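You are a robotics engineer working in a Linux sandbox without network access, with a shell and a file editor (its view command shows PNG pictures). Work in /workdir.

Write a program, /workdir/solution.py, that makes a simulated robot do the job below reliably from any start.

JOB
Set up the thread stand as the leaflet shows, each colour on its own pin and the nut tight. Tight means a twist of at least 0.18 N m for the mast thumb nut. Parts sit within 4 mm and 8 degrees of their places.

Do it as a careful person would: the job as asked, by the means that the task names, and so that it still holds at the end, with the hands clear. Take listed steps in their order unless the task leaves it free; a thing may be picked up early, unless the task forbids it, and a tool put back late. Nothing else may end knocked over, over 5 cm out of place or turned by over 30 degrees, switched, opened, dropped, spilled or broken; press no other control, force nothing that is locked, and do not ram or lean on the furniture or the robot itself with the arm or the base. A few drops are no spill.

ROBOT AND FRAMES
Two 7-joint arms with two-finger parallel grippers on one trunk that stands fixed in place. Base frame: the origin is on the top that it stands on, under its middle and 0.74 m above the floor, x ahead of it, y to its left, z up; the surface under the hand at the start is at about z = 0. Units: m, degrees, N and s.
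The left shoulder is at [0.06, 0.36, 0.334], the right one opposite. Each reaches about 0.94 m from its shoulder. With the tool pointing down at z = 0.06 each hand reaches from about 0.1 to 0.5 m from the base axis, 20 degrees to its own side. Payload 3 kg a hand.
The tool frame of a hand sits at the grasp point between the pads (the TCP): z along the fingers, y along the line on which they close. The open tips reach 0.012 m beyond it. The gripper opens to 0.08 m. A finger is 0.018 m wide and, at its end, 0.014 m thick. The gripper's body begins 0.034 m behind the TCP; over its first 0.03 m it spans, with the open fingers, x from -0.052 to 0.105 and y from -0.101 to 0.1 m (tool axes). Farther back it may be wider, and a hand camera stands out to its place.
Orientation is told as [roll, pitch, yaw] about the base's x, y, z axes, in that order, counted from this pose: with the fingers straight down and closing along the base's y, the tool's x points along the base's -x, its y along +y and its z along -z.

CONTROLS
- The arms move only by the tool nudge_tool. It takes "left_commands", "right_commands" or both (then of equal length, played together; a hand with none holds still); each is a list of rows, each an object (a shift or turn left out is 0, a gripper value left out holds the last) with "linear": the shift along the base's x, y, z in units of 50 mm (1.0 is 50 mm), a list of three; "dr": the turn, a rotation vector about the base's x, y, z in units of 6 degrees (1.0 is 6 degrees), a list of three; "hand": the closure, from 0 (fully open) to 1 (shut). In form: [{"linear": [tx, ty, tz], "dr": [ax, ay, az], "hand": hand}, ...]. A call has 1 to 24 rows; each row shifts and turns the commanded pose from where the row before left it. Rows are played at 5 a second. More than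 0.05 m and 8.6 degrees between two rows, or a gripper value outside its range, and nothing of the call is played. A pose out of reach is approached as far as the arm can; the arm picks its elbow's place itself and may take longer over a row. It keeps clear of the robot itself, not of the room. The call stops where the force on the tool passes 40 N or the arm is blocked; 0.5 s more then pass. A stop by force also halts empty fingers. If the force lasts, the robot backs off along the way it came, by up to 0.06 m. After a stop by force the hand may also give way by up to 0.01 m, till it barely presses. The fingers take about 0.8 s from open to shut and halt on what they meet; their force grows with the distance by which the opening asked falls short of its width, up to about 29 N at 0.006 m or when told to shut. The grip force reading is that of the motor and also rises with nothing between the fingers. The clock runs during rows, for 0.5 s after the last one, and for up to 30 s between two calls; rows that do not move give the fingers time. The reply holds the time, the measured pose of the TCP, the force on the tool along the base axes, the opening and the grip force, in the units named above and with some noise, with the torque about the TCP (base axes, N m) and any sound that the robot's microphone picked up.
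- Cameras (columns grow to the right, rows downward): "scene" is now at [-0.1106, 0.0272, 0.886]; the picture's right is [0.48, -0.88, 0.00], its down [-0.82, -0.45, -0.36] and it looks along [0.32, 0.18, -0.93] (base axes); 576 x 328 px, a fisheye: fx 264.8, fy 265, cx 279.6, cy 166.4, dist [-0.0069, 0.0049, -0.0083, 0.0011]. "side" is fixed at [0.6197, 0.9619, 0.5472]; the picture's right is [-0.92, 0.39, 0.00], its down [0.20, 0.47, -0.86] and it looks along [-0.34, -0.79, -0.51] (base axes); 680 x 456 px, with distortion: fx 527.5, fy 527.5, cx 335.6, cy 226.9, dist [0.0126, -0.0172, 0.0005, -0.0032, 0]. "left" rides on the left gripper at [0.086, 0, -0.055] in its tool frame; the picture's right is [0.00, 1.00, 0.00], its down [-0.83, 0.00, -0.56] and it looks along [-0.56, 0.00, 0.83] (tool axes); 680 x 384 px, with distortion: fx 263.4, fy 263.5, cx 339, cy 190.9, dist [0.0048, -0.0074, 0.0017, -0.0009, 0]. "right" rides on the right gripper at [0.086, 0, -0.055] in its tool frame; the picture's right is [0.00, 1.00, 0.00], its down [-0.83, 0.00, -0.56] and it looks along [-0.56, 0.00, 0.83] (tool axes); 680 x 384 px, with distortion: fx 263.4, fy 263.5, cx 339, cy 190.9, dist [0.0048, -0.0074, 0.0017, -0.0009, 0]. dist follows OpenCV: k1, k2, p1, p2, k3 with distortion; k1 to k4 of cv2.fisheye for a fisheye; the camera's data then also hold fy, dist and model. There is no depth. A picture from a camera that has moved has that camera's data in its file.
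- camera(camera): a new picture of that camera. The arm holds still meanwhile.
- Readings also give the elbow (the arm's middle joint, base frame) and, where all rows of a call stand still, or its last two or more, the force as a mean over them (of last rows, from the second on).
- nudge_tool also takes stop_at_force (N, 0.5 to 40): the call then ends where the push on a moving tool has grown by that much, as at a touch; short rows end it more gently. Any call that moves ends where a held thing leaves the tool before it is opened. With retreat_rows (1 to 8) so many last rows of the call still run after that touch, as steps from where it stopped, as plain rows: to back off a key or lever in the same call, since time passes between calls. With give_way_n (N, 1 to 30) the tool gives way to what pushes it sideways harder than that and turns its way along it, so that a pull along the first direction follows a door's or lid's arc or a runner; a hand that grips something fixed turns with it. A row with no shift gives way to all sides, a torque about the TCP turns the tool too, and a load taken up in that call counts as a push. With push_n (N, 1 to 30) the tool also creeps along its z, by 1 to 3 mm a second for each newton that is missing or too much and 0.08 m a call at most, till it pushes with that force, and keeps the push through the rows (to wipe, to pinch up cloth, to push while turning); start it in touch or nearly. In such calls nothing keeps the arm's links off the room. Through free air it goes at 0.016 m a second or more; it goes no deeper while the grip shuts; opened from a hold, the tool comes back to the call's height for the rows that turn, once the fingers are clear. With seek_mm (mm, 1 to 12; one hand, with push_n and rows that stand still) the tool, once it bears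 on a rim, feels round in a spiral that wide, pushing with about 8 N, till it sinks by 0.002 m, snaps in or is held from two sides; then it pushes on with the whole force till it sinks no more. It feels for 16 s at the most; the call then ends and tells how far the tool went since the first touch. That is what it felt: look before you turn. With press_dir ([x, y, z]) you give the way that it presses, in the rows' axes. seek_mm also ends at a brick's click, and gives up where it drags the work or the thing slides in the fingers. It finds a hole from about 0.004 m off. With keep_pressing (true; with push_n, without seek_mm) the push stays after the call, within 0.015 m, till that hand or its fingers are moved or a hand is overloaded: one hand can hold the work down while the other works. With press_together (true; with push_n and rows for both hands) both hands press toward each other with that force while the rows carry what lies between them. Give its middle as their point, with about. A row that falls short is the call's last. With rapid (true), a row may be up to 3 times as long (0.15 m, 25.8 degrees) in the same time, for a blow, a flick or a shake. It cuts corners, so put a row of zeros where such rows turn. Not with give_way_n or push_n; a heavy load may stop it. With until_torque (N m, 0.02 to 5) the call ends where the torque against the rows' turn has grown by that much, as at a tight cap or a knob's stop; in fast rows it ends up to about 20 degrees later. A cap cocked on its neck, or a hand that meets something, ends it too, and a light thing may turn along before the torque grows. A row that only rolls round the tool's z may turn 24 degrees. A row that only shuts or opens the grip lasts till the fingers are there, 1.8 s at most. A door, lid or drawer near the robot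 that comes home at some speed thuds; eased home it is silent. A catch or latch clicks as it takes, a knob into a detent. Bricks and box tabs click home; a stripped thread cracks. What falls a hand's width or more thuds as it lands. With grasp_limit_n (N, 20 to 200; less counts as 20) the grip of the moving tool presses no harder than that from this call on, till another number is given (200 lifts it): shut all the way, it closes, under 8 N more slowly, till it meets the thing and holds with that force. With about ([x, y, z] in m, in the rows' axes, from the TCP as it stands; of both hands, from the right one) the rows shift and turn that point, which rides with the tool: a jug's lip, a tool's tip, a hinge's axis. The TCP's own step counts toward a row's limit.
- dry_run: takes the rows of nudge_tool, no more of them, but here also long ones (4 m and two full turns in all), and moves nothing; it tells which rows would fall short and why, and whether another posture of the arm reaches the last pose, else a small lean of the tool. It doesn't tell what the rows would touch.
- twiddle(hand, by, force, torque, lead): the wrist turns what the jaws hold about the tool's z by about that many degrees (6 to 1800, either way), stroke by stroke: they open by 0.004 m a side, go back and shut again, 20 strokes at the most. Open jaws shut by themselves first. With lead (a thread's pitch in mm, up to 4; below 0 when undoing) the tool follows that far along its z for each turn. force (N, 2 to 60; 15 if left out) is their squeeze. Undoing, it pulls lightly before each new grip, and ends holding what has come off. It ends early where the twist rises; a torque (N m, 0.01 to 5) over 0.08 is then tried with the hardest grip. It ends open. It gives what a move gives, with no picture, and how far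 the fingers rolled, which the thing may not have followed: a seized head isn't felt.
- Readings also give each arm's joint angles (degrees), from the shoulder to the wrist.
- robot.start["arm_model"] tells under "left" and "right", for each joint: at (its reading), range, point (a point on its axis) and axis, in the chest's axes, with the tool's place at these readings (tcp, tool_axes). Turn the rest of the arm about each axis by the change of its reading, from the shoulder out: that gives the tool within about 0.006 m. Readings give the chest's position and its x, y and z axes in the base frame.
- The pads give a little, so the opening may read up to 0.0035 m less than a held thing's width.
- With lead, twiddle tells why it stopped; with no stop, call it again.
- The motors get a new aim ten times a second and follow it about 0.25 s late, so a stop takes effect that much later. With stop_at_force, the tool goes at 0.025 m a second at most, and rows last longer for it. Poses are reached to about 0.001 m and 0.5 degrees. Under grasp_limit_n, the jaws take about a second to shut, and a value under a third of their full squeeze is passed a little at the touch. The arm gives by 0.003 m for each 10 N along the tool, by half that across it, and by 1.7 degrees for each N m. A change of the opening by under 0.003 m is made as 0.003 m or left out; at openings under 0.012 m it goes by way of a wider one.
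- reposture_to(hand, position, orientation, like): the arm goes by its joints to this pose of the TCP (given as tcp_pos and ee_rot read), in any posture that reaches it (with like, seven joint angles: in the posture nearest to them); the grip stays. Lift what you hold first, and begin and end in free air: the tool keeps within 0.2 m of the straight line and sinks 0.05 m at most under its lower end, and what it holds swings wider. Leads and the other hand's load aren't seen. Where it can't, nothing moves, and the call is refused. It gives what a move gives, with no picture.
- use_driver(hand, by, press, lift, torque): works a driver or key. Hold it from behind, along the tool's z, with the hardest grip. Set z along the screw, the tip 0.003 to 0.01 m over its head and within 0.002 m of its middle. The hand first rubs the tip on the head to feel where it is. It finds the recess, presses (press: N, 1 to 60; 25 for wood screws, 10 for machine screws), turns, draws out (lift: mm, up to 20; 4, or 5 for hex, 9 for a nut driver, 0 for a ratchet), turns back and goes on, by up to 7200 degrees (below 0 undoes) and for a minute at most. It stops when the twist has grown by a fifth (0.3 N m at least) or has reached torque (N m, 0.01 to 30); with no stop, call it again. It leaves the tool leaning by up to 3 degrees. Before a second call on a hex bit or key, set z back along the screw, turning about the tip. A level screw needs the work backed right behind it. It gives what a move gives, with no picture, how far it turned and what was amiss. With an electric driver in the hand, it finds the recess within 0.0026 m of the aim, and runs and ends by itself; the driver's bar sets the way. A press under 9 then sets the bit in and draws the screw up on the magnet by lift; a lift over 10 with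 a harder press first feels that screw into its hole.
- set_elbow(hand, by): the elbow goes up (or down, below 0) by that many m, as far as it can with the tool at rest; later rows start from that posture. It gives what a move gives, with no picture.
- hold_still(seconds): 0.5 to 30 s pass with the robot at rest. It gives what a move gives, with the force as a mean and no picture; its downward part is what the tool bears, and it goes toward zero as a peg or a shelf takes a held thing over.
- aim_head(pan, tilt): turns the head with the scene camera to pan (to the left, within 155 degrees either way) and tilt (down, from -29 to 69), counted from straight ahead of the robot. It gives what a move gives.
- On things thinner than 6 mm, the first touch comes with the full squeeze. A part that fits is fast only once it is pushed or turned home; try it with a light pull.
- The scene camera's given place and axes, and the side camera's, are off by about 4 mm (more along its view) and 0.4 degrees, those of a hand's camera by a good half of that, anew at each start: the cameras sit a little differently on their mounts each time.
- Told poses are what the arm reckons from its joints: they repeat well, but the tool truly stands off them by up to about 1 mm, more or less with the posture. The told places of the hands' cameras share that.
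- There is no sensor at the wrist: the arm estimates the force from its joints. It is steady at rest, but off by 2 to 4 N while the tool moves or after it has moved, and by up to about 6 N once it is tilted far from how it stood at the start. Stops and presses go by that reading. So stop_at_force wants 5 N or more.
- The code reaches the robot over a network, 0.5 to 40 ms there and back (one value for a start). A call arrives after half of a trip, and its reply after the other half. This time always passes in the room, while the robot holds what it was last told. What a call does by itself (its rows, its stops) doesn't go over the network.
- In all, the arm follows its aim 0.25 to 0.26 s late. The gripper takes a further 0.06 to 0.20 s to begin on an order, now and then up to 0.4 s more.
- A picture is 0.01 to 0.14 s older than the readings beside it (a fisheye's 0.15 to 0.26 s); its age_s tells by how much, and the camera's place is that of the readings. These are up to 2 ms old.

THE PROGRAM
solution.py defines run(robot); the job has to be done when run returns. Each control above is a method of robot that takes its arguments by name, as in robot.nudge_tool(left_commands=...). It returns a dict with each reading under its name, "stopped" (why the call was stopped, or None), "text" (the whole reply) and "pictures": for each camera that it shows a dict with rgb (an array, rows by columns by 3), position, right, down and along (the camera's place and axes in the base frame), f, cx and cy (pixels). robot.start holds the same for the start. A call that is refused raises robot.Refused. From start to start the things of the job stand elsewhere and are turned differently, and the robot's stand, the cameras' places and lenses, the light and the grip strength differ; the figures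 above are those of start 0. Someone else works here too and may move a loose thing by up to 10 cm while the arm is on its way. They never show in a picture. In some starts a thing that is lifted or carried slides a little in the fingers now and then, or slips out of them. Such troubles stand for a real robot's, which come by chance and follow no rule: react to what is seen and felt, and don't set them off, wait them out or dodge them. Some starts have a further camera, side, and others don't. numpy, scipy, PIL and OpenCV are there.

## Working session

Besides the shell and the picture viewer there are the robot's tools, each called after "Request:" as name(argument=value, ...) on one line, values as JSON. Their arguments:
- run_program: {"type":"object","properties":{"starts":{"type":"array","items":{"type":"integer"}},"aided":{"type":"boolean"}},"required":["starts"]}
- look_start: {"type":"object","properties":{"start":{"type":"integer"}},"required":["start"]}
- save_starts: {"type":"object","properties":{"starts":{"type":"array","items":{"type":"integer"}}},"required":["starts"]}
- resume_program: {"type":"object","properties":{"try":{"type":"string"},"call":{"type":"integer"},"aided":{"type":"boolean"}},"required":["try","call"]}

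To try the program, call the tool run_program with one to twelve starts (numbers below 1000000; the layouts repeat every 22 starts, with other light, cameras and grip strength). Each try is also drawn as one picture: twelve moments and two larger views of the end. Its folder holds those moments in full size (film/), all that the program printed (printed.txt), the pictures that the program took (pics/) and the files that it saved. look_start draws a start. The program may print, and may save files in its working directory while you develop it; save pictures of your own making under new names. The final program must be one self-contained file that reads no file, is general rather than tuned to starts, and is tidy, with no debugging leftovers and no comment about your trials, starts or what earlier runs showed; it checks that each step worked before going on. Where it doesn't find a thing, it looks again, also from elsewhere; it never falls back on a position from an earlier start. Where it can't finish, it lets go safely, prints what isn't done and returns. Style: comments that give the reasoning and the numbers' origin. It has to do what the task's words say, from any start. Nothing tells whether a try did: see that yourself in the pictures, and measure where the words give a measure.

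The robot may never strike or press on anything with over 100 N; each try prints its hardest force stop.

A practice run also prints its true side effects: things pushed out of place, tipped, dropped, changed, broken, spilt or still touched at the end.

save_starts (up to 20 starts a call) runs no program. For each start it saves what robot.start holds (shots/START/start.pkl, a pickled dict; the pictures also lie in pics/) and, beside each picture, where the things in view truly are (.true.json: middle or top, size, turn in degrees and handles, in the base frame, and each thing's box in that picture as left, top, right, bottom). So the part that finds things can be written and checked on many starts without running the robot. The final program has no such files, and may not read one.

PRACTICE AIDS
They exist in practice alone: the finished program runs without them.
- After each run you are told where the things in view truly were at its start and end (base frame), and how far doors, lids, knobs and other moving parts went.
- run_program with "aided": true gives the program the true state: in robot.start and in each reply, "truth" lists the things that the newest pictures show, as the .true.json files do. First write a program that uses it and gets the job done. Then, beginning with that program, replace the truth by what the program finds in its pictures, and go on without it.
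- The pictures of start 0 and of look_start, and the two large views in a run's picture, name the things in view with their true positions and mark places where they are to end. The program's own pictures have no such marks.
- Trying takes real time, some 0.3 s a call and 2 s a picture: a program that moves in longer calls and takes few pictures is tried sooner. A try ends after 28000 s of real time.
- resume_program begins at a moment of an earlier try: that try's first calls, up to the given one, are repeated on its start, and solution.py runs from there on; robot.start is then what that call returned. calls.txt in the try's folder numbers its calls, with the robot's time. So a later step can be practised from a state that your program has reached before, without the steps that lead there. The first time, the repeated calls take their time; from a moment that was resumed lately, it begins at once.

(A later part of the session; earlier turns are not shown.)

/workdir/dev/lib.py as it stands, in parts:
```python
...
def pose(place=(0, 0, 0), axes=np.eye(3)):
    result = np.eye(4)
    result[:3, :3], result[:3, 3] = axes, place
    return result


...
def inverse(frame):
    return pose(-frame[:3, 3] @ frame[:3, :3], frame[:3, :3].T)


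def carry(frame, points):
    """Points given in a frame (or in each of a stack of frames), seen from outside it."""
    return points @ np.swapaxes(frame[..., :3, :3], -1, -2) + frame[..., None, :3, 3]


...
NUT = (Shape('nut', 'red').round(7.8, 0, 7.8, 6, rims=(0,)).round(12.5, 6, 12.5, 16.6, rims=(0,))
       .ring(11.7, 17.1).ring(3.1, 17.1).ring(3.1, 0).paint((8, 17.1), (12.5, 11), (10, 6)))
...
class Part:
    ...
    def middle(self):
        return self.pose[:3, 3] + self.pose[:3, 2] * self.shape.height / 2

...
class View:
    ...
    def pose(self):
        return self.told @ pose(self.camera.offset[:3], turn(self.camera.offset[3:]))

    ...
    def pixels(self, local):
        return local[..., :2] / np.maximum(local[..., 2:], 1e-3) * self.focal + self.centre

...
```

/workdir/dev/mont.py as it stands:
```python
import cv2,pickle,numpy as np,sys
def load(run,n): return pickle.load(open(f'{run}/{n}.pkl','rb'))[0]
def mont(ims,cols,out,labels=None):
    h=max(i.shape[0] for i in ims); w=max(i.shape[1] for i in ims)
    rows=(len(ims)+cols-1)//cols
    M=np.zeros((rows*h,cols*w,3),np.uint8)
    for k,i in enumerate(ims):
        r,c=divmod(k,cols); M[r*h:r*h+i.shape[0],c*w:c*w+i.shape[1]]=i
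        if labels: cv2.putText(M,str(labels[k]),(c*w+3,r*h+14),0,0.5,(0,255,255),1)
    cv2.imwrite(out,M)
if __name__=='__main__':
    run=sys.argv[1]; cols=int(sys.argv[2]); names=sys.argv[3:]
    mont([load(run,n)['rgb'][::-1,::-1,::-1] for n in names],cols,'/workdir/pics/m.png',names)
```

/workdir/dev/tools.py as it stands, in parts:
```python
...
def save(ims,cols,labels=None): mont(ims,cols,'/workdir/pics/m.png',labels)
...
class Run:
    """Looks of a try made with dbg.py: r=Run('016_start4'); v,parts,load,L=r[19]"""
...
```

Request:
run_program(starts=[66,67,68,69], aided=true)

```text
start 66: the program ran to its end; ended at 1166 s after 575 calls; force stops 0; side effects: none; picture: runs/024_start66/film.png
truly, at the start (base frame, m): thread stand base middle [0.348, 0.154, 0.045], turned -89.0 degrees; cone pad middle [0.229, -0.007, 0.013], turned 28.0 degrees; cone holder middle [0.42, -0.01, 0.033], turned -90.0 degrees; overlock cone middle [0.345, 0.332, 0.067], turned -94.0 degrees; cone pad middle [0.253, -0.1, 0.013], turned -90.0 degrees; cone holder middle [0.415, -0.09, 0.033], turned -90.0 degrees; overlock cone middle [0.296, 0.424, 0.067], turned 9.0 degrees; cone pad middle [0.138, -0.19, 0.005], turned -128.0 degrees; cone holder middle [0.466, -0.197, 0.033], turned -143.0 degrees; overlock cone middle [0.252, 0.338, 0.067], turned -94.0 degrees; cone pad middle [0.34, -0.012, 0.013], turned -90.0 degrees; cone holder middle [0.485, -0.06, 0.033], turned -90.0 degrees; overlock cone middle [0.403, 0.424, 0.067], turned -72.0 degrees; square mast middle [0.483, -0.145, 0.118], turned -90.0 degrees; thread guide arm middle [0.321, 0.522, 0.018], turned -4.0 degrees; thread guide arm middle [0.324, 0.572, 0.018], turned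 -4.0 degrees
truly, at the end (base frame, m): thread stand base middle [0.348, 0.154, 0.045], turned -89.0 degrees; cone pad middle [0.291, 0.094, 0.019], turned 34.0 degrees; cone holder middle [0.292, 0.093, 0.049], turned -68.0 degrees; overlock cone middle [0.403, 0.213, 0.083], turned -103.0 degrees; cone pad middle [0.404, 0.213, 0.019], turned -98.0 degrees; cone holder middle [0.288, 0.211, 0.049], turned -69.0 degrees; overlock cone middle [0.407, 0.096, 0.083], turned -61.0 degrees; cone pad middle [0.408, 0.097, 0.019], turned -64.0 degrees; cone holder middle [0.408, 0.097, 0.049], turned -112.0 degrees; overlock cone middle [0.289, 0.209, 0.083], turned 47.0 degrees; cone pad middle [0.288, 0.21, 0.019], turned -68.0 degrees; cone holder middle [0.405, 0.213, 0.049], turned -61.0 degrees; overlock cone middle [0.292, 0.094, 0.083], turned 129.0 degrees; square mast middle [0.348, 0.154, 0.124], turned -43.0 degrees; thread guide arm middle [0.348, 0.154, 0.217], turned -133.0 degrees; thread guide arm middle [0.348, 0.154, 0.193], turned -43.0 degrees
[  83.8   34 c59 p16] survey 18 parts
[ 432.0   65 c227 p48] Once more: things have changed round a holder.
[1165.8  108 c540 p103] The thread stand is set up, and its nut is tight.
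[1165.8  108 c540 p103] END

start 67: the program ran to its end; ended at 1300 s after 677 calls; force stops 0; side effects: none; picture: runs/024_start67/film.png
truly, at the start (base frame, m): thread stand base middle [0.355, 0.05, 0.045], turned -90.0 degrees; cone pad middle [0.181, -0.103, 0.005], turned -123.0 degrees; cone holder middle [0.42, -0.11, 0.033], turned -90.0 degrees; overlock cone middle [0.463, 0.315, 0.067], turned 6.0 degrees; cone pad middle [0.341, -0.293, 0.013], turned -30.0 degrees; cone holder middle [0.404, -0.207, 0.033], turned -142.0 degrees; overlock cone middle [0.183, 0.302, 0.059], turned -6.0 degrees; cone pad middle [0.181, -0.28, 0.005], turned 57.0 degrees; cone holder middle [0.415, -0.285, 0.033], turned -90.0 degrees; overlock cone middle [0.26, 0.238, 0.067], turned -92.0 degrees; cone pad middle [0.321, -0.14, 0.013], turned 153.0 degrees; cone holder middle [0.485, -0.102, 0.033], turned -111.0 degrees; overlock cone middle [0.374, 0.231, 0.067], turned -3.0 degrees; square mast middle [0.483, -0.245, 0.118], turned -90.0 degrees; thread guide arm middle [0.323, 0.424, 0.018], turned -2.0 degrees; thread guide arm middle [0.324, 0.474, 0.018], turned -2.0 degrees
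truly, at the end (base frame, m): thread stand base middle [0.355, 0.05, 0.045], turned -90.0 degrees; cone pad middle [0.298, -0.008, 0.019], turned -104.0 degrees; cone holder middle [0.297, -0.009, 0.049], turned -72.0 degrees; overlock cone middle [0.413, 0.108, 0.083], turned -44.0 degrees; cone pad middle [0.413, 0.107, 0.019], turned 89.0 degrees; cone holder middle [0.296, 0.108, 0.049], turned -102.0 degrees; overlock cone middle [0.411, -0.006, 0.083], turned -26.0 degrees; cone pad middle [0.412, -0.008, 0.019], turned 36.0 degrees; cone holder middle [0.413, -0.008, 0.049], turned -42.0 degrees; overlock cone middle [0.297, 0.106, 0.083], turned -82.0 degrees; cone pad middle [0.297, 0.108, 0.019], turned 171.0 degrees; cone holder middle [0.413, 0.108, 0.049], turned -80.0 degrees; overlock cone middle [0.297, -0.008, 0.083], turned -104.0 degrees; square mast middle [0.355, 0.05, 0.124], turned -45.0 degrees; thread guide arm middle [0.355, 0.05, 0.217], turned -136.0 degrees; thread guide arm middle [0.355, 0.05, 0.193], turned -46.0 degrees
[ 131.2   45 c85 p28] survey 18 parts
[ 846.8  112 c460 p100] The lower guide arm has met the rim of its seat.
[ 928.3  115 c507 p109] Once more: the guide arm has slipped out of the fingers.
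[ 986.7  119 c542 p116] The upper guide arm has met the rim of its seat.
[1012.6  121 c561 p119] Once more: things have changed round a nut.
[1020.1  122 c565 p121] Once more: things have changed round a nut.
[1024.9  123 c568 p122] Once more: things have changed round a nut.
[1033.8  124 c573 p123] Once more: things have changed round a nut.
[1040.8  125 c577 p124] Once more: things have changed round a nut.
[1048.6  126 c581 p125] Once more: things have changed round a nut.
[1067.5  128 c590 p127] Once more: reposture_to was refused: it found no way there; nothing moved.
[1299.5  130 c634 p133] The thread stand is set up, and its nut is tight.
[1299.5  130 c634 p133] END

start 68: the program ran to its end; ended at 1286 s after 635 calls; force stops 0; side effects: none; picture: runs/024_start68/film.png
truly, at the start (base frame, m): thread stand base middle [0.355, -0.05, 0.045], turned -90.0 degrees; cone pad middle [0.253, -0.212, 0.013], turned -90.0 degrees; cone holder middle [0.479, -0.395, 0.033], turned 156.0 degrees; overlock cone middle [0.446, 0.107, 0.067], turned 6.0 degrees; cone pad middle [0.232, -0.3, 0.013], turned 135.0 degrees; cone holder middle [0.415, -0.29, 0.033], turned -90.0 degrees; overlock cone middle [0.185, 0.22, 0.059], turned 143.0 degrees; cone pad middle [0.222, -0.39, 0.013], turned 88.0 degrees; cone holder middle [0.387, -0.358, 0.033], turned 87.0 degrees; overlock cone middle [0.246, 0.126, 0.067], turned -11.0 degrees; cone pad middle [0.339, -0.243, 0.013], turned -3.0 degrees; cone holder middle [0.469, -0.195, 0.033], turned -162.0 degrees; overlock cone middle [0.383, 0.193, 0.067], turned 89.0 degrees; square mast middle [0.483, -0.345, 0.118], turned -90.0 degrees; thread guide arm middle [0.32, 0.31, 0.018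], turned 0.0 degrees; thread guide arm middle [0.32, 0.36, 0.018], turned 0.0 degrees
truly, at the end (base frame, m): thread stand base middle [0.355, -0.05, 0.045], turned -90.0 degrees; cone pad middle [0.297, 0.009, 0.019], turned -91.0 degrees; cone holder middle [0.414, -0.108, 0.049], turned -154.0 degrees; overlock cone middle [0.414, 0.008, 0.083], turned -15.0 degrees; cone pad middle [0.413, 0.008, 0.019], turned 66.0 degrees; cone holder middle [0.297, 0.008, 0.049], turned -50.0 degrees; overlock cone middle [0.414, -0.109, 0.083], turned -167.0 degrees; cone pad middle [0.414, -0.108, 0.019], turned 40.0 degrees; cone holder middle [0.412, 0.008, 0.049], turned 127.0 degrees; overlock cone middle [0.297, 0.008, 0.083], turned -22.0 degrees; cone pad middle [0.297, -0.107, 0.019], turned -3.0 degrees; cone holder middle [0.297, -0.108, 0.049], turned -142.0 degrees; overlock cone middle [0.296, -0.108, 0.083], turned -21.0 degrees; square mast middle [0.355, -0.05, 0.124], turned -45.0 degrees; thread guide arm middle [0.355, -0.05, 0.193], turned -45.0 degrees; thread guide arm middle [0.355, -0.05, 0.217], turned -135.0 degrees
[  69.7   34 c53 p16] survey 18 parts
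[ 204.1   65 c104 p26] Once more: the left arm finds no way there.
[ 213.4   73 c108 p26] Once more: the left arm is kept from going there.
[ 223.0   81 c111 p26] Once more: the left arm finds no way there.
[ 232.7   89 c113 p26] Once more: reposture_to was refused: it found no way there; nothing moved.
[ 308.1  104 c148 p31] Once more: the left arm finds no way there.
[ 866.6  156 c451 p90] Once more: a spacer is not where it was.
[ 995.3  167 c527 p104] Once more: things have changed round a nut.
[1047.2  184 c545 p108] Once more: things have changed round a nut.
[1285.8  189 c594 p116] The thread stand is set up, and its nut is tight.
[1285.8  189 c594 p116] END

start 69: the program ran to its end; ended at 1133 s after 656 calls; force stops 0; side effects: none; picture: runs/024_start69/film.png
truly, at the start (base frame, m): thread stand base middle [0.355, -0.05, 0.045], turned -90.0 degrees; cone pad middle [0.253, -0.212, 0.013], turned -90.0 degrees; cone holder middle [0.42, -0.21, 0.033], turned -90.0 degrees; overlock cone middle [0.376, 0.242, 0.067], turned 177.0 degrees; cone pad middle [0.22, -0.299, 0.013], turned 140.0 degrees; cone holder middle [0.426, -0.331, 0.033], turned -109.0 degrees; overlock cone middle [0.263, 0.218, 0.067], turned -90.0 degrees; cone pad middle [0.212, -0.398, 0.012], turned 111.0 degrees; cone holder middle [0.437, -0.403, 0.033], turned 147.0 degrees; overlock cone middle [0.117, 0.118, 0.059], turned 107.0 degrees; cone pad middle [0.34, -0.212, 0.013], turned -90.0 degrees; cone holder middle [0.485, -0.26, 0.033], turned -90.0 degrees; overlock cone middle [0.45, 0.109, 0.067], turned 61.0 degrees; square mast middle [0.483, -0.345, 0.118], turned -90.0 degrees; thread guide arm middle [0.32, 0.31, 0.018], turned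 0.0 degrees; thread guide arm middle [0.32, 0.36, 0.018], turned 0.0 degrees
truly, at the end (base frame, m): thread stand base middle [0.355, -0.05, 0.045], turned -90.0 degrees; cone pad middle [0.297, -0.108, 0.019], turned -79.0 degrees; cone holder middle [0.296, 0.009, 0.049], turned -42.0 degrees; overlock cone middle [0.413, 0.007, 0.083], turned 157.0 degrees; cone pad middle [0.414, -0.107, 0.019], turned 143.0 degrees; cone holder middle [0.412, 0.008, 0.049], turned -78.0 degrees; overlock cone middle [0.413, -0.107, 0.083], turned -80.0 degrees; cone pad middle [0.412, 0.008, 0.019], turned 23.0 degrees; cone holder middle [0.413, -0.107, 0.049], turned 126.0 degrees; overlock cone middle [0.297, 0.008, 0.083], turned 46.0 degrees; cone pad middle [0.296, 0.008, 0.019], turned -60.0 degrees; cone holder middle [0.297, -0.108, 0.049], turned -60.0 degrees; overlock cone middle [0.297, -0.108, 0.083], turned -49.0 degrees; square mast middle [0.355, -0.05, 0.124], turned -45.0 degrees; thread guide arm middle [0.355, -0.05, 0.193], turned -46.0 degrees; thread guide arm middle [0.355, -0.05, 0.217], turned 44.0 degrees
[ 125.1   47 c86 p28] survey 17 parts
[ 255.1   65 c145 p38] Once more: the left arm finds no way there.
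[ 356.1   75 c209 p55] Once more: the left arm finds no way there.
[ 360.9   79 c213 p55] Once more: the left arm is kept from going there.
[ 524.0   91 c299 p72] Once more: things have changed round a holder.
[ 595.1   94 c338 p79] Once more: a holder is not where it was.
[ 628.1   97 c357 p84] Once more: a holder is not where it was.
[1101.9  139 c617 p135] Once more: no way is found to take a nut.
[1101.9  142 c617 p135] Once more: no way is found to take a nut.
[1101.9  145 c617 p135] Once more: no way is found to take a nut.
[1101.9  147 c617 p135] Once more: no way is found to take a nut.
[1101.9  150 c617 p135] Once more: no way is found to take a nut.
[1101.9  152 c617 p135] Once more: no way is found to take a nut.
[1101.9  154 c617 p135] Once more: no way is found to take a nut.
[1101.9  157 c617 p135] Once more: no way is found to take a nut.
[1101.9  159 c617 p135] Once more: no way is found to take a nut.
[1101.9  161 c617 p135] Once more: no way is found to take a nut.
[1101.9  161 c617 p135] Stopping: the tries are used up.
[1132.5  162 c621 p135] Not done: nut, tightening the nut.
[1132.5  162 c621 p135] END
```

```bash
cd /workdir/dev; cat > key.sh <<'EOF'
#!/bin/bash
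# key.sh RUN [from to] : key lines of a log;  ALL=1 for every line
f=$(ls -d /workdir/runs/$1* | head -1)/log.txt
awk -v a=${2:-0} -v b=${3:-99999} '{t=$0; sub(/^\[ */,"",t); t=t+0; if(t>=a&&t<=b) print}' $f | { if [ -n "$ALL" ]; then cat; else grep -v "\]   \|TRACK\|LOAD\|THREAD True\|SITS True\|SURVEY\|CAL"; fi; } | sed 's/  */ /g' | cut -c1-${W:-190}
EOF
chmod +x key.sh; ./key.sh 024_start67 990 1100; ALL=1 ./key.sh 024_start67 1005 1035; grep SURVEY ../runs/024_start67/log.txt | tail -2; ./key.sh 024_start68 860 1100
```

```text
[1001.4 120 c553 p118] PLAN right nut [ 500.7 -301.4 9.2] tilt 0.0 yaw 0.1 s0.76 -> STAGE cost 4.8
[1012.6 121 c561 p119] >>> Once more: things have changed round a nut.
[1012.6 121 c561 p119] PLAN right nut [ 503.7 -295.2 6.4] tilt 20.8 yaw -1.4 s0.75 -> STAGE cost 9.1
[1020.1 122 c565 p121] >>> Once more: things have changed round a nut.
[1020.1 123 c565 p121] PLAN right nut [ 500.1 -297.8 10.7] tilt 13.7 yaw 2.7 s0.57 -> STAGE cost 6.8
[1024.9 123 c568 p122] >>> Once more: things have changed round a nut.
[1024.9 124 c568 p122] PLAN right nut [ 500.1 -295.9 5.8] tilt 16.8 yaw 2.5 s0.63 -> STAGE cost 8.7
[1033.8 124 c573 p123] >>> Once more: things have changed round a nut.
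[1033.8 125 c573 p123] PLAN right nut [ 501.9 -302. 9.9] tilt 6.2 yaw 1.7 s0.68 -> nut cost 5.1
[1040.8 125 c577 p124] >>> Once more: things have changed round a nut.
[1040.8 126 c577 p124] PLAN right nut [ 499.6 -295. 6.8] tilt 21.0 yaw 3.9 s0.83 -> STAGE cost 9.4
[1048.6 126 c581 p125] MOVED nut [ 502.2 -301.5 9. ] tilt 0.0 yaw 0.0 s0.83 by 7
[1048.6 126 c581 p125] >>> Once more: things have changed round a nut.
[1048.6 128 c581 p125] PLAN right nut [ 502.2 -301.5 9. ] tilt 0.0 yaw 0.0 s0.83 -> STAGE cost 4.9
[1066.1 128 c588 p127] TOOK nut [ 502.1 -302.1 145.1] tilt 0.1 yaw -89.7 s0.68 gap 25.1 lean 20
[1067.5 128 c590 p127] REFUSED reposture_to right it found no way there; nothing moved [ 504.8 -115.8 286.7] q [ 83. -5. -61. 130. 24. 57. 23.] rooms [177. 418. 332. 52.]
[1067.5 128 c590 p127] >>> Once more: reposture_to was refused: it found no way there; nothing moved.
[1090.7 129 c602 p128] PLAN right nut [ 360.1 -148. 9. ] tilt 0.0 yaw 120.1 s0.68 -> nut cost 2.4
[1005.5 121 c555 p118] repos l 1.5s [429.6 208.6 284.6] [ 4.5 14.1 -87.8] F[-0.7 0.5 1.2] gap 30.7 dq [ 25. -7. 1. 4. -8. 0. -14.] err 0.4 rooms [211. 306. 258. 52.] 
[1007.0 121 c556 p118] repos l 1.5s [433. 365.8 292.7] [ 4.2 6.5 -43.8] F[ 0.2 -0.4 2. ] gap 30.7 dq [ 25. -7. 1. 4. -8. 0. -14.] err 0.5 rooms [190. 456. 423. 52.] 
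[1008.5 121 c557 p118] repos l 1.5s [379.6 500.2 300. ] [-0.1 -0.1 0. ] F[ 0.1 -0.4 1.5] gap 30.7 dq [ 26. -7. 0. 4. -9. 0. -14.] err 0.3 rooms [160. 456. 384. 52.] 
[1009.8 121 c558 p118] nudge r 1.3s [ 379.8 -499.7 299.8] [ 0.1 -0.1 0. ] F[ 1. -0.7 -0.8] gap 36.3 
[1011.2 121 c559 p118] repos r 1.4s [ 459.9 -419.6 240.4] [-2.6 4.7 44.1] F[ 1.5 -1.3 -0.5] gap 36.3 dq [ 20. 17. -3. -5. -8. -11. -22.] err 0.3 rooms [165. 456. 401. 52.] 
[1012.6 121 c560 p118] repos r 1.4s [ 501. -301.2 161.6] [ 0.2 9.9 90.1] F[ 2.3 0.1 -0.2] gap 36.3 dq [ 20. 17. -4. -5. -8. -11. -22.] err 10.5 rooms [176. 457. 428. 52.] 
[1012.6 121 c561 p119] look 119
[1012.6 121 c561 p119] >>> Once more: things have changed round a nut.
[1012.6 121 c561 p119] PLAN right nut [ 503.7 -295.2 6.4] tilt 20.8 yaw -1.4 s0.75 -> STAGE cost 9.1
[1014.6 121 c562 p119] repos r 2.0s [ 501.3 -299.9 164. ] [-4.5 11.5 78.2] F[ 0.8 -1.1 -0.2] gap 36.3 dq [ 13. -1. -13. 1. -5. -1. 16.] err 12.8 rooms [177. 458. 427. 52.] 
[1014.6 121 c563 p120] look 120
[1020.1 122 c564 p120] nudge r 5.5s [ 501.6 -300.6 49.6] [-2.9 12.4 79.1] F[ 0.9 0.4 -1.5] gap 36.3 stop_at_force=7 
[1020.1 122 c565 p121] look 121
[1020.1 122 c565 p121] >>> Once more: things have changed round a nut.
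[1020.1 123 c565 p121] PLAN right nut [ 500.1 -297.8 10.7] tilt 13.7 yaw 2.7 s0.57 -> STAGE cost 6.8
[1023.4 123 c566 p121] nudge r 3.3s [ 501.2 -300.2 169.8] [-3.1 12.3 79.2] F[ 1.5 -1.1 -0.5] gap 36.3 
[1024.9 123 c567 p121] repos r 1.5s [ 500.9 -301.6 161. ] [ -0.4 6. 102.2] F[ 0.8 -1.3 -1. ] gap 36.3 dq [ 8. 0. -10. 2. 9. -6. -32.] err 9.3 rooms [179. 458. 428. 52.] 
[1024.9 123 c568 p122] look 122
[1024.9 123 c568 p122] >>> Once more: things have changed round a nut.
[1024.9 124 c568 p122] PLAN right nut [ 500.1 -295.9 5.8] tilt 16.8 yaw 2.5 s0.63 -> STAGE cost 8.7
[1027.8 124 c569 p122] repos r 2.9s [ 525.2 -317.2 184.6] [-1.5 3.6 59.5] F[ 0.8 -0.4 -2. ] gap 36.3 dq [ 19. 1. -21. -6. 5. 7. 36.] err 19.9 rooms [189. 458. 431. 52.] 
[1029.7 124 c570 p122] repos r 1.9s [ 546. -330.4 211.5] [-0.5 2.6 17.3] F[ 1.7 -0.1 -0.6] gap 36.3 dq [ 39. 1. -41. -6. 5. 7. 36.] err 1.5 rooms [216. 458. 434. 52.] 
[1031.8 124 c571 p122] repos r 2.1s [ 519.2 -311.9 170.3] [ -9.2 -1.3 -34.8] F[ 0.5 -1.5 -0.2] gap 36.3 dq [ 27. 5. -23. 4. -3. -3. 59.] err 2.2 rooms [191. 483. 404. 52.] 
[1033.8 124 c572 p122] repos r 2.0s [ 500.9 -300.1 163.3] [ -2.1 -15.1 -87. ] F[ 1.9 -0.3 -1.3] gap 36.3 dq [ 28. 5. -23. 4. -2. -4. 59.] err 0.8 rooms [157. 447. 365. 52.] 
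[1033.8 124 c573 p123] look 123
[1033.8 124 c573 p123] >>> Once more: things have changed round a nut.
[1033.8 125 c573 p123] PLAN right nut [ 501.9 -302. 9.9] tilt 6.2 yaw 1.7 s0.68 -> nut cost 5.1
[ 131.2   45 c85 p28] SURVEY spacer [ 338.4 -216.6    9.3] tilt 0.0 yaw 0.1 s0.90 
[ 131.2   45 c85 p28] SURVEY pad [ 180.3 -279.1    4.8] tilt 0.0 yaw 0.0 s0.83 
[ 866.6 156 c451 p90] >>> Once more: a spacer is not where it was.
[ 886.6 158 c466 p93] PLAN right spacer [ 273.4 -371. 8.1] tilt 0.0 yaw -0.1 s0.89 -> spacer cost 6.5
[ 908.9 159 c475 p95] TOOK spacer [ 273.4 -371.8 145.6] tilt 0.0 yaw -0.1 s0.95 gap 21.8 lean 32
[ 932.1 160 c491 p98] PLAN left guide arm [319. 360.4 14.4] tilt 0.0 yaw -0.1 s0.86 -> upper guide arm cost 7.6
[ 954.7 160 c502 p100] TOOK guide arm [318.7 359.7 150.5] tilt 0.0 yaw -0.0 s0.83 gap 19.4 lean 20
[ 978.6 167 c520 p103] PLAN right nut [ 326.2 -349.2 29. ] tilt 180.0 yaw 179.9 s0.61 -> STAGE cost 7.2
[ 995.3 167 c527 p104] >>> Once more: things have changed round a nut.
[ 995.3 174 c527 p104] PLAN right nut [ 327.1 -349.3 27.2] tilt 170.6 yaw 179.8 s0.70 -> STAGE cost 7.7
[1017.9 174 c534 p106] TOOK nut [ 326.8 -348.9 163. ] tilt 166.7 yaw -99.8 s0.58 gap 24.7 lean 139
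[1034.0 184 c542 p107] PLAN right nut [ 359.9 -265.5 27.4] tilt 170.6 yaw 149.9 s0.58 -> STAGE cost 6.3
[1047.2 184 c545 p108] MOVED nut [ 355.5 -259. 9. ] tilt 0.0 yaw -0.1 s0.58 by 20
[1047.2 184 c545 p108] >>> Once more: things have changed round a nut.
[1047.2 187 c545 p108] PLAN right nut [ 355.5 -259. 9. ] tilt 0.0 yaw -0.1 s0.58 -> STAGE cost 3.9
[1072.8 188 c554 p110] TOOK nut [ 355.8 -258.4 146.1] tilt 0.4 yaw -160.0 s0.79 gap 24.8 lean 10
[1088.7 188 c562 p111] PLAN right nut [ 360.6 -264.3 9. ] tilt 0.0 yaw -150.0 s0.79 -> nut cost 2.8
```

```bash
cd /workdir/dev; cat > /tmp/a.py <<'EOF'
from tools import *
ims=[];lab=[]
def crop(v,p,size=300,span=.022):
    c=v.pixels(carry(inverse(v.pose),p.middle[None]))[0];d=np.linalg.norm(p.middle-v.pose[:3,3]);sc=size/(2*span/d*263)
    A=np.array([[-sc,0,size/2+sc*c[0]],[0,-sc,size/2+sc*c[1]]])
    return cv2.warpAffine(np.clip(v.image,0,255).astype(np.uint8)[...,::-1].copy(),A,(size,size),flags=cv2.INTER_CUBIC)
for run,ns in (('024_start67',(119,121,127,130,131)),('024_start68',(104,105,106,108,110)),('024_start66',(98,99,100,101,102))):
    r=Run(run)
    for n in ns:
        v,parts,load,l=r[n];p=[p for p in parts if p.shape is NUT][0]
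        ims.append(crop(v,p,270));lab.append(f'{run[-2:]} {n}')
save(ims,5,lab)
EOF
PYTHONPATH=$PYTHONPATH:. python3 /tmp/a.py
```

```text
(no output)
```

View /workdir/pics/m.png

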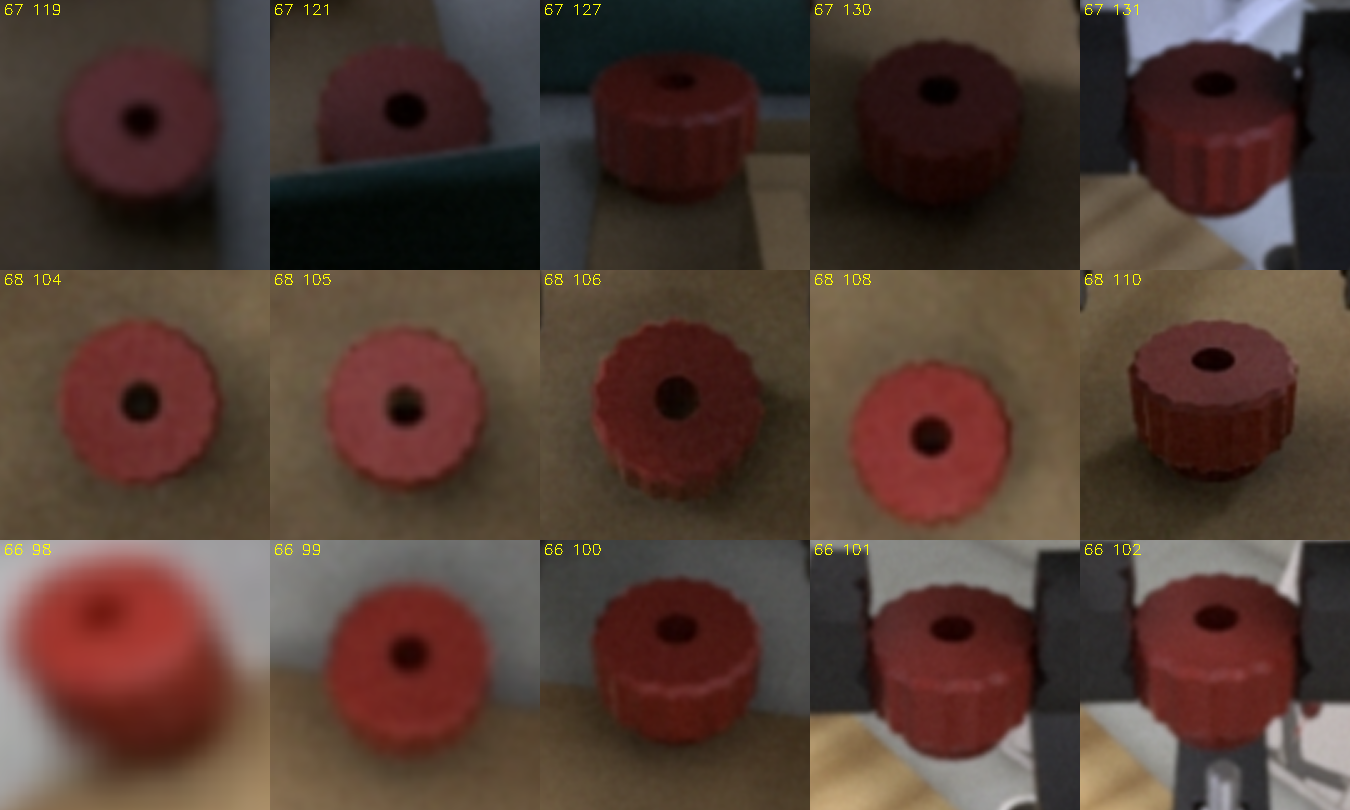

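```bash
cd /workdir/dev; ./key.sh 024_start68 60 400; ALL=1 ./key.sh 024_start68 180 235; echo; ./key.sh 024_start69 0 660; grep SURVEY ../runs/024_start69/log.txt | cut -c20-110
```

```text
[ 69.7 34 c53 p16] >>> survey 18 parts
[ 69.7 47 c53 p16] PLAN left pad [ 252. -210.4 8.8] tilt 0.0 yaw 0.1 s0.93 -> pad for black cost 4.4
[ 119.1 47 c62 p18] TOOK pad [ 251.5 -210.8 145.6] tilt 0.0 yaw -89.8 s0.84 gap 48.3 lean 0
[ 141.9 56 c77 p21] PLAN left pad [ 337.7 -241.5 8.8] tilt 0.0 yaw -0.0 s0.95 -> pad for white cost 4.7
[ 171.2 57 c86 p23] TOOK pad [ 337.7 -242.2 145.6] tilt 0.0 yaw -90.4 s0.81 gap 48.1 lean 0
[ 193.6 65 c101 p26] PLAN left pad [ 232.2 -299.3 8. ] tilt 0.0 yaw 0.0 s0.95 -> pad for green cost 5.4
[ 204.1 65 c104 p26] REFUSED reposture_to left it found no way there; nothing moved [ 232.2 -299.3 160. ] q [-56. 36. -22. 95. 17. 52. 75.] rooms [311. 25. 28. 47.]
[ 204.1 65 c104 p26] >>> Once more: the left arm finds no way there.
[ 204.1 72 c104 p26] PLAN left pad [ 232.2 -299.3 8. ] tilt 0.0 yaw 0.0 s0.95 -> pad for green cost 6.7
[ 204.1 72 c105 p26] REFUSED reposture_to left it found no way there; nothing moved [ 232.2 -299.3 161.5] q [-68. 34. -6. 96. -9. 50. 92.] rooms [303. 50. 23. 52.]
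[ 204.1 73 c106 p26] REFUSED reposture_to left it found no way there; nothing moved [ 232.2 -299.3 161.5] q [-69. 31. -5. 102. -7. 40. 51.] rooms [301. 37. 45. 42.]
[ 213.4 73 c108 p26] REFUSED reposture_to left it found no way there; nothing moved [ 232.2 -299.3 161.5] q [-70. 31. -4. 103. -6. 38. 40.] rooms [291. 30. 50. 31.]
[ 213.4 73 c108 p26] >>> Once more: the left arm is kept from going there.
[ 213.4 80 c108 p26] PLAN left pad [ 232.2 -299.3 8. ] tilt 0.0 yaw 0.0 s0.95 -> pad for green cost 6.9
[ 213.4 80 c109 p26] REFUSED reposture_to left it found no way there; nothing moved [ 232.2 -299.3 160. ] q [-56. 36. -22. 95. 17. 52. 75.] rooms [294. 25. 25. 47.]
[ 223.0 81 c111 p26] REFUSED reposture_to left it found no way there; nothing moved [ 232.2 -299.3 160. ] q [-75. 34. 0. 96. 0. 50. 35.] rooms [277. 8. 31. 20.]
[ 223.0 81 c111 p26] >>> Once more: the left arm finds no way there.
[ 223.0 89 c111 p26] PLAN left pad [ 232.2 -299.3 8. ] tilt 0.0 yaw 0.0 s0.95 -> pad for green cost 7.8
[ 232.7 89 c113 p26] REFUSED reposture_to left it found no way there; nothing moved [ 232.2 -299.3 162.5] q [-63. 29. -12. 110. -14. 26. 49.] rooms [288. 37. 67. 41.]
[ 232.7 89 c113 p26] >>> Once more: reposture_to was refused: it found no way there; nothing moved.
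[ 232.7 96 c113 p26] PLAN right pad [ 232.2 -299.3 8. ] tilt 0.0 yaw 0.0 s0.95 -> pad for green cost 8.0
[ 266.6 97 c126 p28] TOOK pad [ 231.9 -299.6 144.9] tilt 0.0 yaw 20.0 s0.87 gap 47.9 lean 45
[ 291.1 101 c141 p31] PLAN left pad [ 222.1 -389.5 8. ] tilt 0.0 yaw -0.1 s0.95 -> pad for khaki cost 8.3
[ 308.1 104 c148 p31] REFUSED reposture_to left it found no way there; nothing moved [ 265. -375.4 173. ] q [-66. 41. -11. 89. 28. 33. 101.] rooms [325. 15. 28. 52.]
[ 308.1 104 c148 p31] >>> Once more: the left arm finds no way there.
[ 308.1 107 c148 p31] PLAN right pad [ 222.1 -389.5 8. ] tilt 0.0 yaw -0.1 s0.95 -> pad for khaki cost 9.4
[ 338.9 107 c159 p33] TOOK pad [ 327.4 -302.3 146.1] tilt 0.0 yaw 39.9 s0.95 gap 48.3 lean 45
[ 361.3 109 c173 p36] PLAN right holder [ 413.5 -288.7 9.2] tilt 0.0 yaw 0.0 s0.95 -> holder for black cost 2.7
[ 382.8 110 c183 p38] TOOK holder [ 413.4 -289.1 124.3] tilt 0.1 yaw 89.8 s0.80 gap 35.7 lean 10
[ 180.3 57 c93 p24] nudge l 1.1s [ 296.4 -107.2 163.1] [ -0.4 0.4 -90.4] F[-1.5 2.1 2.5] gap 48.1 stop_at_force=7 
[ 183.1 57 c94 p24] nudge l 2.8s [ 295.9 -106.8 116.9] [ -0.4 0.4 -89.9] F[-3.4 1.9 2.2] gap 48.1 stop_at_force=7 
[ 183.1 57 c95 p25] look 25
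[ 183.1 57 c95 p25] LOAD 25 0.88 hold [ 0.2 -0.1 14.1] [ 0.2 -0.4 0.1] moved [-0.1 0.1 -0.5] ERR [-0. 0.4 -1.2] tt 0 ty -2.0
[ 183.1 57 c95 p25] TRACK [24, 25] base [354. -49. 0.4] tilt 0.3 yaw 0.0 s0.82 ERR [-1. 1. 0.4] tt 0 ty -90.0 | 
[ 184.6 57 c96 p25] nudge l 1.5s [ 296.7 -107.2 107.9] [ -0.4 0.4 -89.9] F[1. 2.6 3.7] gap 48.1 stop_at_force=7 
[ 186.3 57 c97 p25] nudge l 1.7s [ 296.8 -107.1 100.2] [ -0.4 0.4 -89.9] F[0. 2.4 1. ] gap 48.1 stop_at_force=7 
[ 189.2 57 c98 p25] nudge l 2.9s [ 297. -107.1 62.1] [ -0.4 0.4 -89.9] F[-1.6 3. 3.1] gap 48.1 stop_at_force=7 
[ 189.2 57 c98 p25] THREAD True height 33.1 entry 76
[ 190.6 57 c99 p25] nudge l 1.4s [ 296.9 -107.1 62.1] [ -0.4 0.4 -89.9] F[-1.6 3. 3.2] gap 69.0 
[ 193.6 57 c100 p25] nudge l 3.0s [ 297.1 -106.5 114.6] [ -0.4 0.4 -89.9] F[-1.8 1.9 1.2] gap 69.0 stop_at_force=12 
[ 193.6 57 c101 p26] look 26
[ 193.6 57 c101 p26] TRACK [26] base [354.2 -49.2 0.2] tilt 0.3 yaw 0.0 s0.79 ERR [-0.8 0.8 0.2] tt 0 ty -90.0 | 
[ 193.6 57 c101 p26] SITS True [26] pad [ 296.3 -107.2 14.6] tilt 0.3 yaw 0.0 s0.93 off [ 0.1 0.2 -1. ] ERR [-0.7 -0.2 0.6] tt 0 ty -3.0
[ 193.6 65 c101 p26] PLAN left pad [ 232.2 -299.3 8. ] tilt 0.0 yaw 0.0 s0.95 -> pad for green cost 5.4
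[ 202.5 65 c102 p26] nudge l 8.9s [ 296.6 -106.8 159.3] [ -0.4 0.4 -89.9] F[-1.2 1.4 -0.4] gap 69.0 
[ 204.1 65 c103 p26] repos l 1.6s [ 378.1 -174.5 169.6] [ -8.2 -5.3 -118.7] F[-0.5 3.1 1.2] gap 69.0 dq [ 14. 15. -10. -25. -4. 15. 38.] err 0.2 rooms [267. 152. 120. 52.] 
[ 204.1 65 c104 p26] REFUSED reposture_to left it found no way there; nothing moved [ 232.2 -299.3 160. ] q [-56. 36. -22. 95. 17. 52. 75.] rooms [311. 25. 28. 47.]
[ 204.1 65 c104 p26] >>> Once more: the left arm finds no way there.
[ 204.1 72 c104 p26] PLAN left pad [ 232.2 -299.3 8. ] tilt 0.0 yaw 0.0 s0.95 -> pad for green cost 6.7
[ 204.1 72 c105 p26] REFUSED reposture_to left it found no way there; nothing moved [ 232.2 -299.3 161.5] q [-68. 34. -6. 96. -9. 50. 92.] rooms [303. 50. 23. 52.]
[ 204.1 73 c106 p26] REFUSED reposture_to left it found no way there; nothing moved [ 232.2 -299.3 161.5] q [-69. 31. -5. 102. -7. 40. 51.] rooms [301. 37. 45. 42.]
[ 213.4 73 c107 p26] repos l 9.3s [ 431.5 -199.7 191.5] [ -7.5 -15.4 -75.8] F[-2.5 5.2 4.3] gap 69.0 dq [-13. -1. 17. 1. -20. -15. -24.] err 0.8 rooms [285. 189. 133. 52.] 
[ 213.4 73 c108 p26] REFUSED reposture_to left it found no way there; nothing moved [ 232.2 -299.3 161.5] q [-70. 31. -4. 103. -6. 38. 40.] rooms [291. 30. 50. 31.]
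[ 213.4 73 c108 p26] >>> Once more: the left arm is kept from going there.
[ 213.4 80 c108 p26] PLAN left pad [ 232.2 -299.3 8. ] tilt 0.0 yaw 0.0 s0.95 -> pad for green cost 6.9
[ 213.4 80 c109 p26] REFUSED reposture_to left it found no way there; nothing moved [ 232.2 -299.3 160. ] q [-56. 36. -22. 95. 17. 52. 75.] rooms [294. 25. 25. 47.]
[ 223.0 81 c110 p26] repos l 9.6s [ 217. -252.3 183.2] [-23.4 6.2 -39.2] F[0.2 2.1 1.4] gap 69.0 dq [-21. -3. 4. 5. -16. 7. -45.] err 0.3 rooms [266. 22. 87. 52.] 
[ 223.0 81 c111 p26] REFUSED reposture_to left it found no way there; nothing moved [ 232.2 -299.3 160. ] q [-75. 34. 0. 96. 0. 50. 35.] rooms [277. 8. 31. 20.]
[ 223.0 81 c111 p26] >>> Once more: the left arm finds no way there.
[ 223.0 89 c111 p26] PLAN left pad [ 232.2 -299.3 8. ] tilt 0.0 yaw 0.0 s0.95 -> pad for green cost 7.8
[ 232.7 89 c112 p26] repos l 9.7s [ 465.7 -228.3 347. ] [-17.6 -24.3 -55.9] F[0.1 4.2 2.4] gap 69.0 dq [ 29. -4. -10. -14. 12. -1. 29.] err 1.2 rooms [272. 50. 61. 52.] 
[ 232.7 89 c113 p26] REFUSED reposture_to left it found no way there; nothing moved [ 232.2 -299.3 162.5] q [-63. 29. -12. 110. -14. 26. 49.] rooms [288. 37. 67. 41.]
[ 232.7 89 c113 p26] >>> Once more: reposture_to was refused: it found no way there; nothing moved.
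[ 232.7 96 c113 p26] PLAN right pad [ 232.2 -299.3 8. ] tilt 0.0 yaw 0.0 s0.95 -> pad for green cost 8.0

[ 125.1 47 c86 p28] >>> survey 17 parts
[ 125.1 54 c86 p28] PLAN right pad [ 341.5 -212.3 8.6] tilt 0.0 yaw 0.0 s0.98 -> pad for black cost 3.5
[ 159.7 54 c94 p30] TOOK pad [ 340.8 -211.3 145.2] tilt 0.0 yaw -0.0 s0.87 gap 48.7 lean 0
[ 186.3 60 c111 p33] PLAN left pad [ 254.3 -212. 8.7] tilt 0.0 yaw -0.0 s0.95 -> pad for white cost 4.7
[ 226.2 61 c127 p35] TOOK pad [ 255.1 -211.6 145.6] tilt 0.0 yaw -89.9 s0.95 gap 48.8 lean 0
[ 248.3 65 c141 p38] PLAN left pad [ 213.1 -398.8 7.8] tilt 15.2 yaw -0.2 s0.92 -> pad for green cost 11.3
[ 255.1 65 c144 p38] REFUSED reposture_to left it found no way there; nothing moved [ 209.4 -398.9 168.4] q [-68. 46. -11. 79. -12. 45. 85.] rooms [308. 20. 1. 19.]
[ 255.1 65 c145 p38] REFUSED reposture_to left it found no way there; nothing moved [ 243.8 -358.7 168.4] q [-64. 40. -12. 89. -14. 42. 90.] rooms [307. 58. 11. 52.]
[ 255.1 65 c145 p38] >>> Once more: the left arm finds no way there.
[ 255.1 69 c145 p38] PLAN right pad [ 213.1 -398.8 7.8] tilt 15.2 yaw -0.2 s0.92 -> pad for green cost 11.5
[ 289.4 69 c156 p40] TOOK pad [ 340.6 -308.3 153.5] tilt 15.6 yaw 30.6 s0.90 gap 48.0 lean 60
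[ 346.7 75 c205 p55] PLAN left pad [ 220.1 -299.8 8. ] tilt 0.0 yaw 0.1 s0.91 -> pad for khaki cost 6.2
[ 356.1 75 c209 p55] REFUSED reposture_to left it found no way there; nothing moved [ 220.1 -299.8 160. ] q [-57. 36. -22. 96. 17. 51. 74.] rooms [305. 13. 24. 36.]
[ 356.1 75 c209 p55] >>> Once more: the left arm finds no way there.
[ 356.1 79 c209 p55] PLAN left pad [ 220.1 -299.8 8. ] tilt 0.0 yaw 0.1 s0.91 -> pad for khaki cost 6.7
[ 360.9 79 c211 p55] REFUSED reposture_to left it found no way there; nothing moved [ 220.1 -299.8 161.5] q [-69. 34. -6. 97. -9. 49. 91.] rooms [307. 39. 25. 48.]
[ 360.9 79 c212 p55] REFUSED reposture_to left it found no way there; nothing moved [ 220.1 -299.8 161.5] q [-70. 31. -6. 102. -8. 41. 61.] rooms [304. 34. 38. 45.]
[ 360.9 79 c213 p55] REFUSED reposture_to left it found no way there; nothing moved [ 220.1 -299.8 161.5] q [-71. 31. -5. 103. -7. 39. 50.] rooms [303. 29. 41. 33.]
[ 360.9 79 c213 p55] >>> Once more: the left arm is kept from going there.
[ 360.9 82 c213 p55] PLAN right pad [ 220.1 -299.8 8. ] tilt 0.0 yaw 0.1 s0.91 -> pad for khaki cost 7.6
[ 389.9 83 c225 p57] TOOK pad [ 219.7 -298.8 146.1] tilt 0.0 yaw -0.1 s0.84 gap 48.3 lean 45
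[ 415.8 84 c240 p60] PLAN right holder [ 421.6 -210.3 8.9] tilt 0.0 yaw 0.0 s0.99 -> holder for black cost 1.8
[ 437.1 84 c251 p62] TOOK holder [ 421.6 -210.6 122.7] tilt 0.1 yaw -20.0 s0.73 gap 35.4 lean 0
[ 463.3 87 c267 p65] PLAN right holder [ 486.8 -260.6 9. ] tilt 0.0 yaw -0.1 s0.95 -> holder for white cost 2.4
[ 486.6 87 c277 p67] TOOK holder [ 486.3 -261.8 122.8] tilt 0.1 yaw -40.4 s0.69 gap 35.7 lean 0
[ 510.9 90 c292 p70] PLAN right holder [ 427.7 -331.7 9. ] tilt 0.0 yaw -0.1 s0.98 -> holder for green cost 3.4
[ 524.0 91 c299 p72] MOVED holder [ 372.1 -385.8 9. ] tilt 0.0 yaw -0.1 s0.81 by 76
[ 524.0 91 c299 p72] >>> Once more: things have changed round a holder.
[ 524.0 91 c299 p72] PLAN right holder [ 372.1 -385.8 9. ] tilt 0.0 yaw -0.1 s0.81 -> holder for green cost 2.6
[ 546.2 92 c309 p74] TOOK holder [ 372.3 -386. 122.8] tilt 0.1 yaw -49.4 s0.74 gap 35.5 lean 0
[ 578.1 93 c328 p77] PLAN right holder [ 436.9 -403.7 8.1] tilt 0.0 yaw -0.0 s0.84 -> holder for khaki cost 5.7
[ 595.1 94 c338 p79] >>> Once more: a holder is not where it was.
[ 615.1 96 c351 p82] PLAN right holder [ 437.4 -403.6 8.5] tilt 0.0 yaw 0.1 s0.82 -> holder for khaki cost 7.0
[ 628.1 97 c357 p84] >>> Once more: a holder is not where it was.
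[ 645.5 99 c369 p87] PLAN right holder [ 437.3 -403.7 8.5] tilt 0.0 yaw 0.1 s0.79 -> holder for khaki cost 7.2
8] SURVEY base [356.3 -49.9   0.9] tilt 0.2 yaw -0.0 s0.86 
8] SURVEY mast [ 485.2 -345.7    8. ] tilt 0.0 yaw 0.0 s0.56 
8] SURVEY cone [377.2 242.3   8.8] tilt 0.1 yaw 0.2 s0.93 [32.9 62.5]
8] SURVEY cone [117.5 118.8   0. ] tilt 0.1 yaw -0.0 s0.92 [ 21.4 105.4]
8] SURVEY cone [264.3 218.5   8.6] tilt 0.2 yaw -0.7 s0.79 [72.2 71.1]
8] SURVEY cone [451.  109.2   9.4] tilt 0.1 yaw 0.0 s0.73 [ 98.6 100.6]
8] SURVEY holder [ 421.6 -210.3    8.9] tilt 0.0 yaw 0.0 s0.99 
8] SURVEY holder [ 427.7 -331.7    9. ] tilt 0.0 yaw -0.1 s0.98 
8] SURVEY holder [ 486.8 -260.6    9. ] tilt 0.0 yaw -0.1 s0.95 
8] SURVEY holder [ 436.9 -403.7    8.1] tilt 0.0 yaw -0.0 s0.84 
8] SURVEY guide arm [321.  310.2  14.8] tilt 0.0 yaw -0.1 s0.91 
8] SURVEY guide arm [321.  360.2  14.9] tilt 0.0 yaw -0.1 s0.90 
8] SURVEY pad [ 341.5 -212.3    8.6] tilt 0.0 yaw 0.0 s0.98 
8] SURVEY pad [ 254.3 -212.     8.7] tilt 0.0 yaw -0.0 s0.95 
8] SURVEY pad [ 213.1 -398.8    7.8] tilt 15.2 yaw -0.2 s0.92 
8] SURVEY nut [ 317.1 -436.2   12.2] tilt 86.9 yaw -95.8 s0.75 
8] SURVEY spacer [ 341.5 -300.2    8.9] tilt 0.0 yaw 0.0 s0.89 
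```

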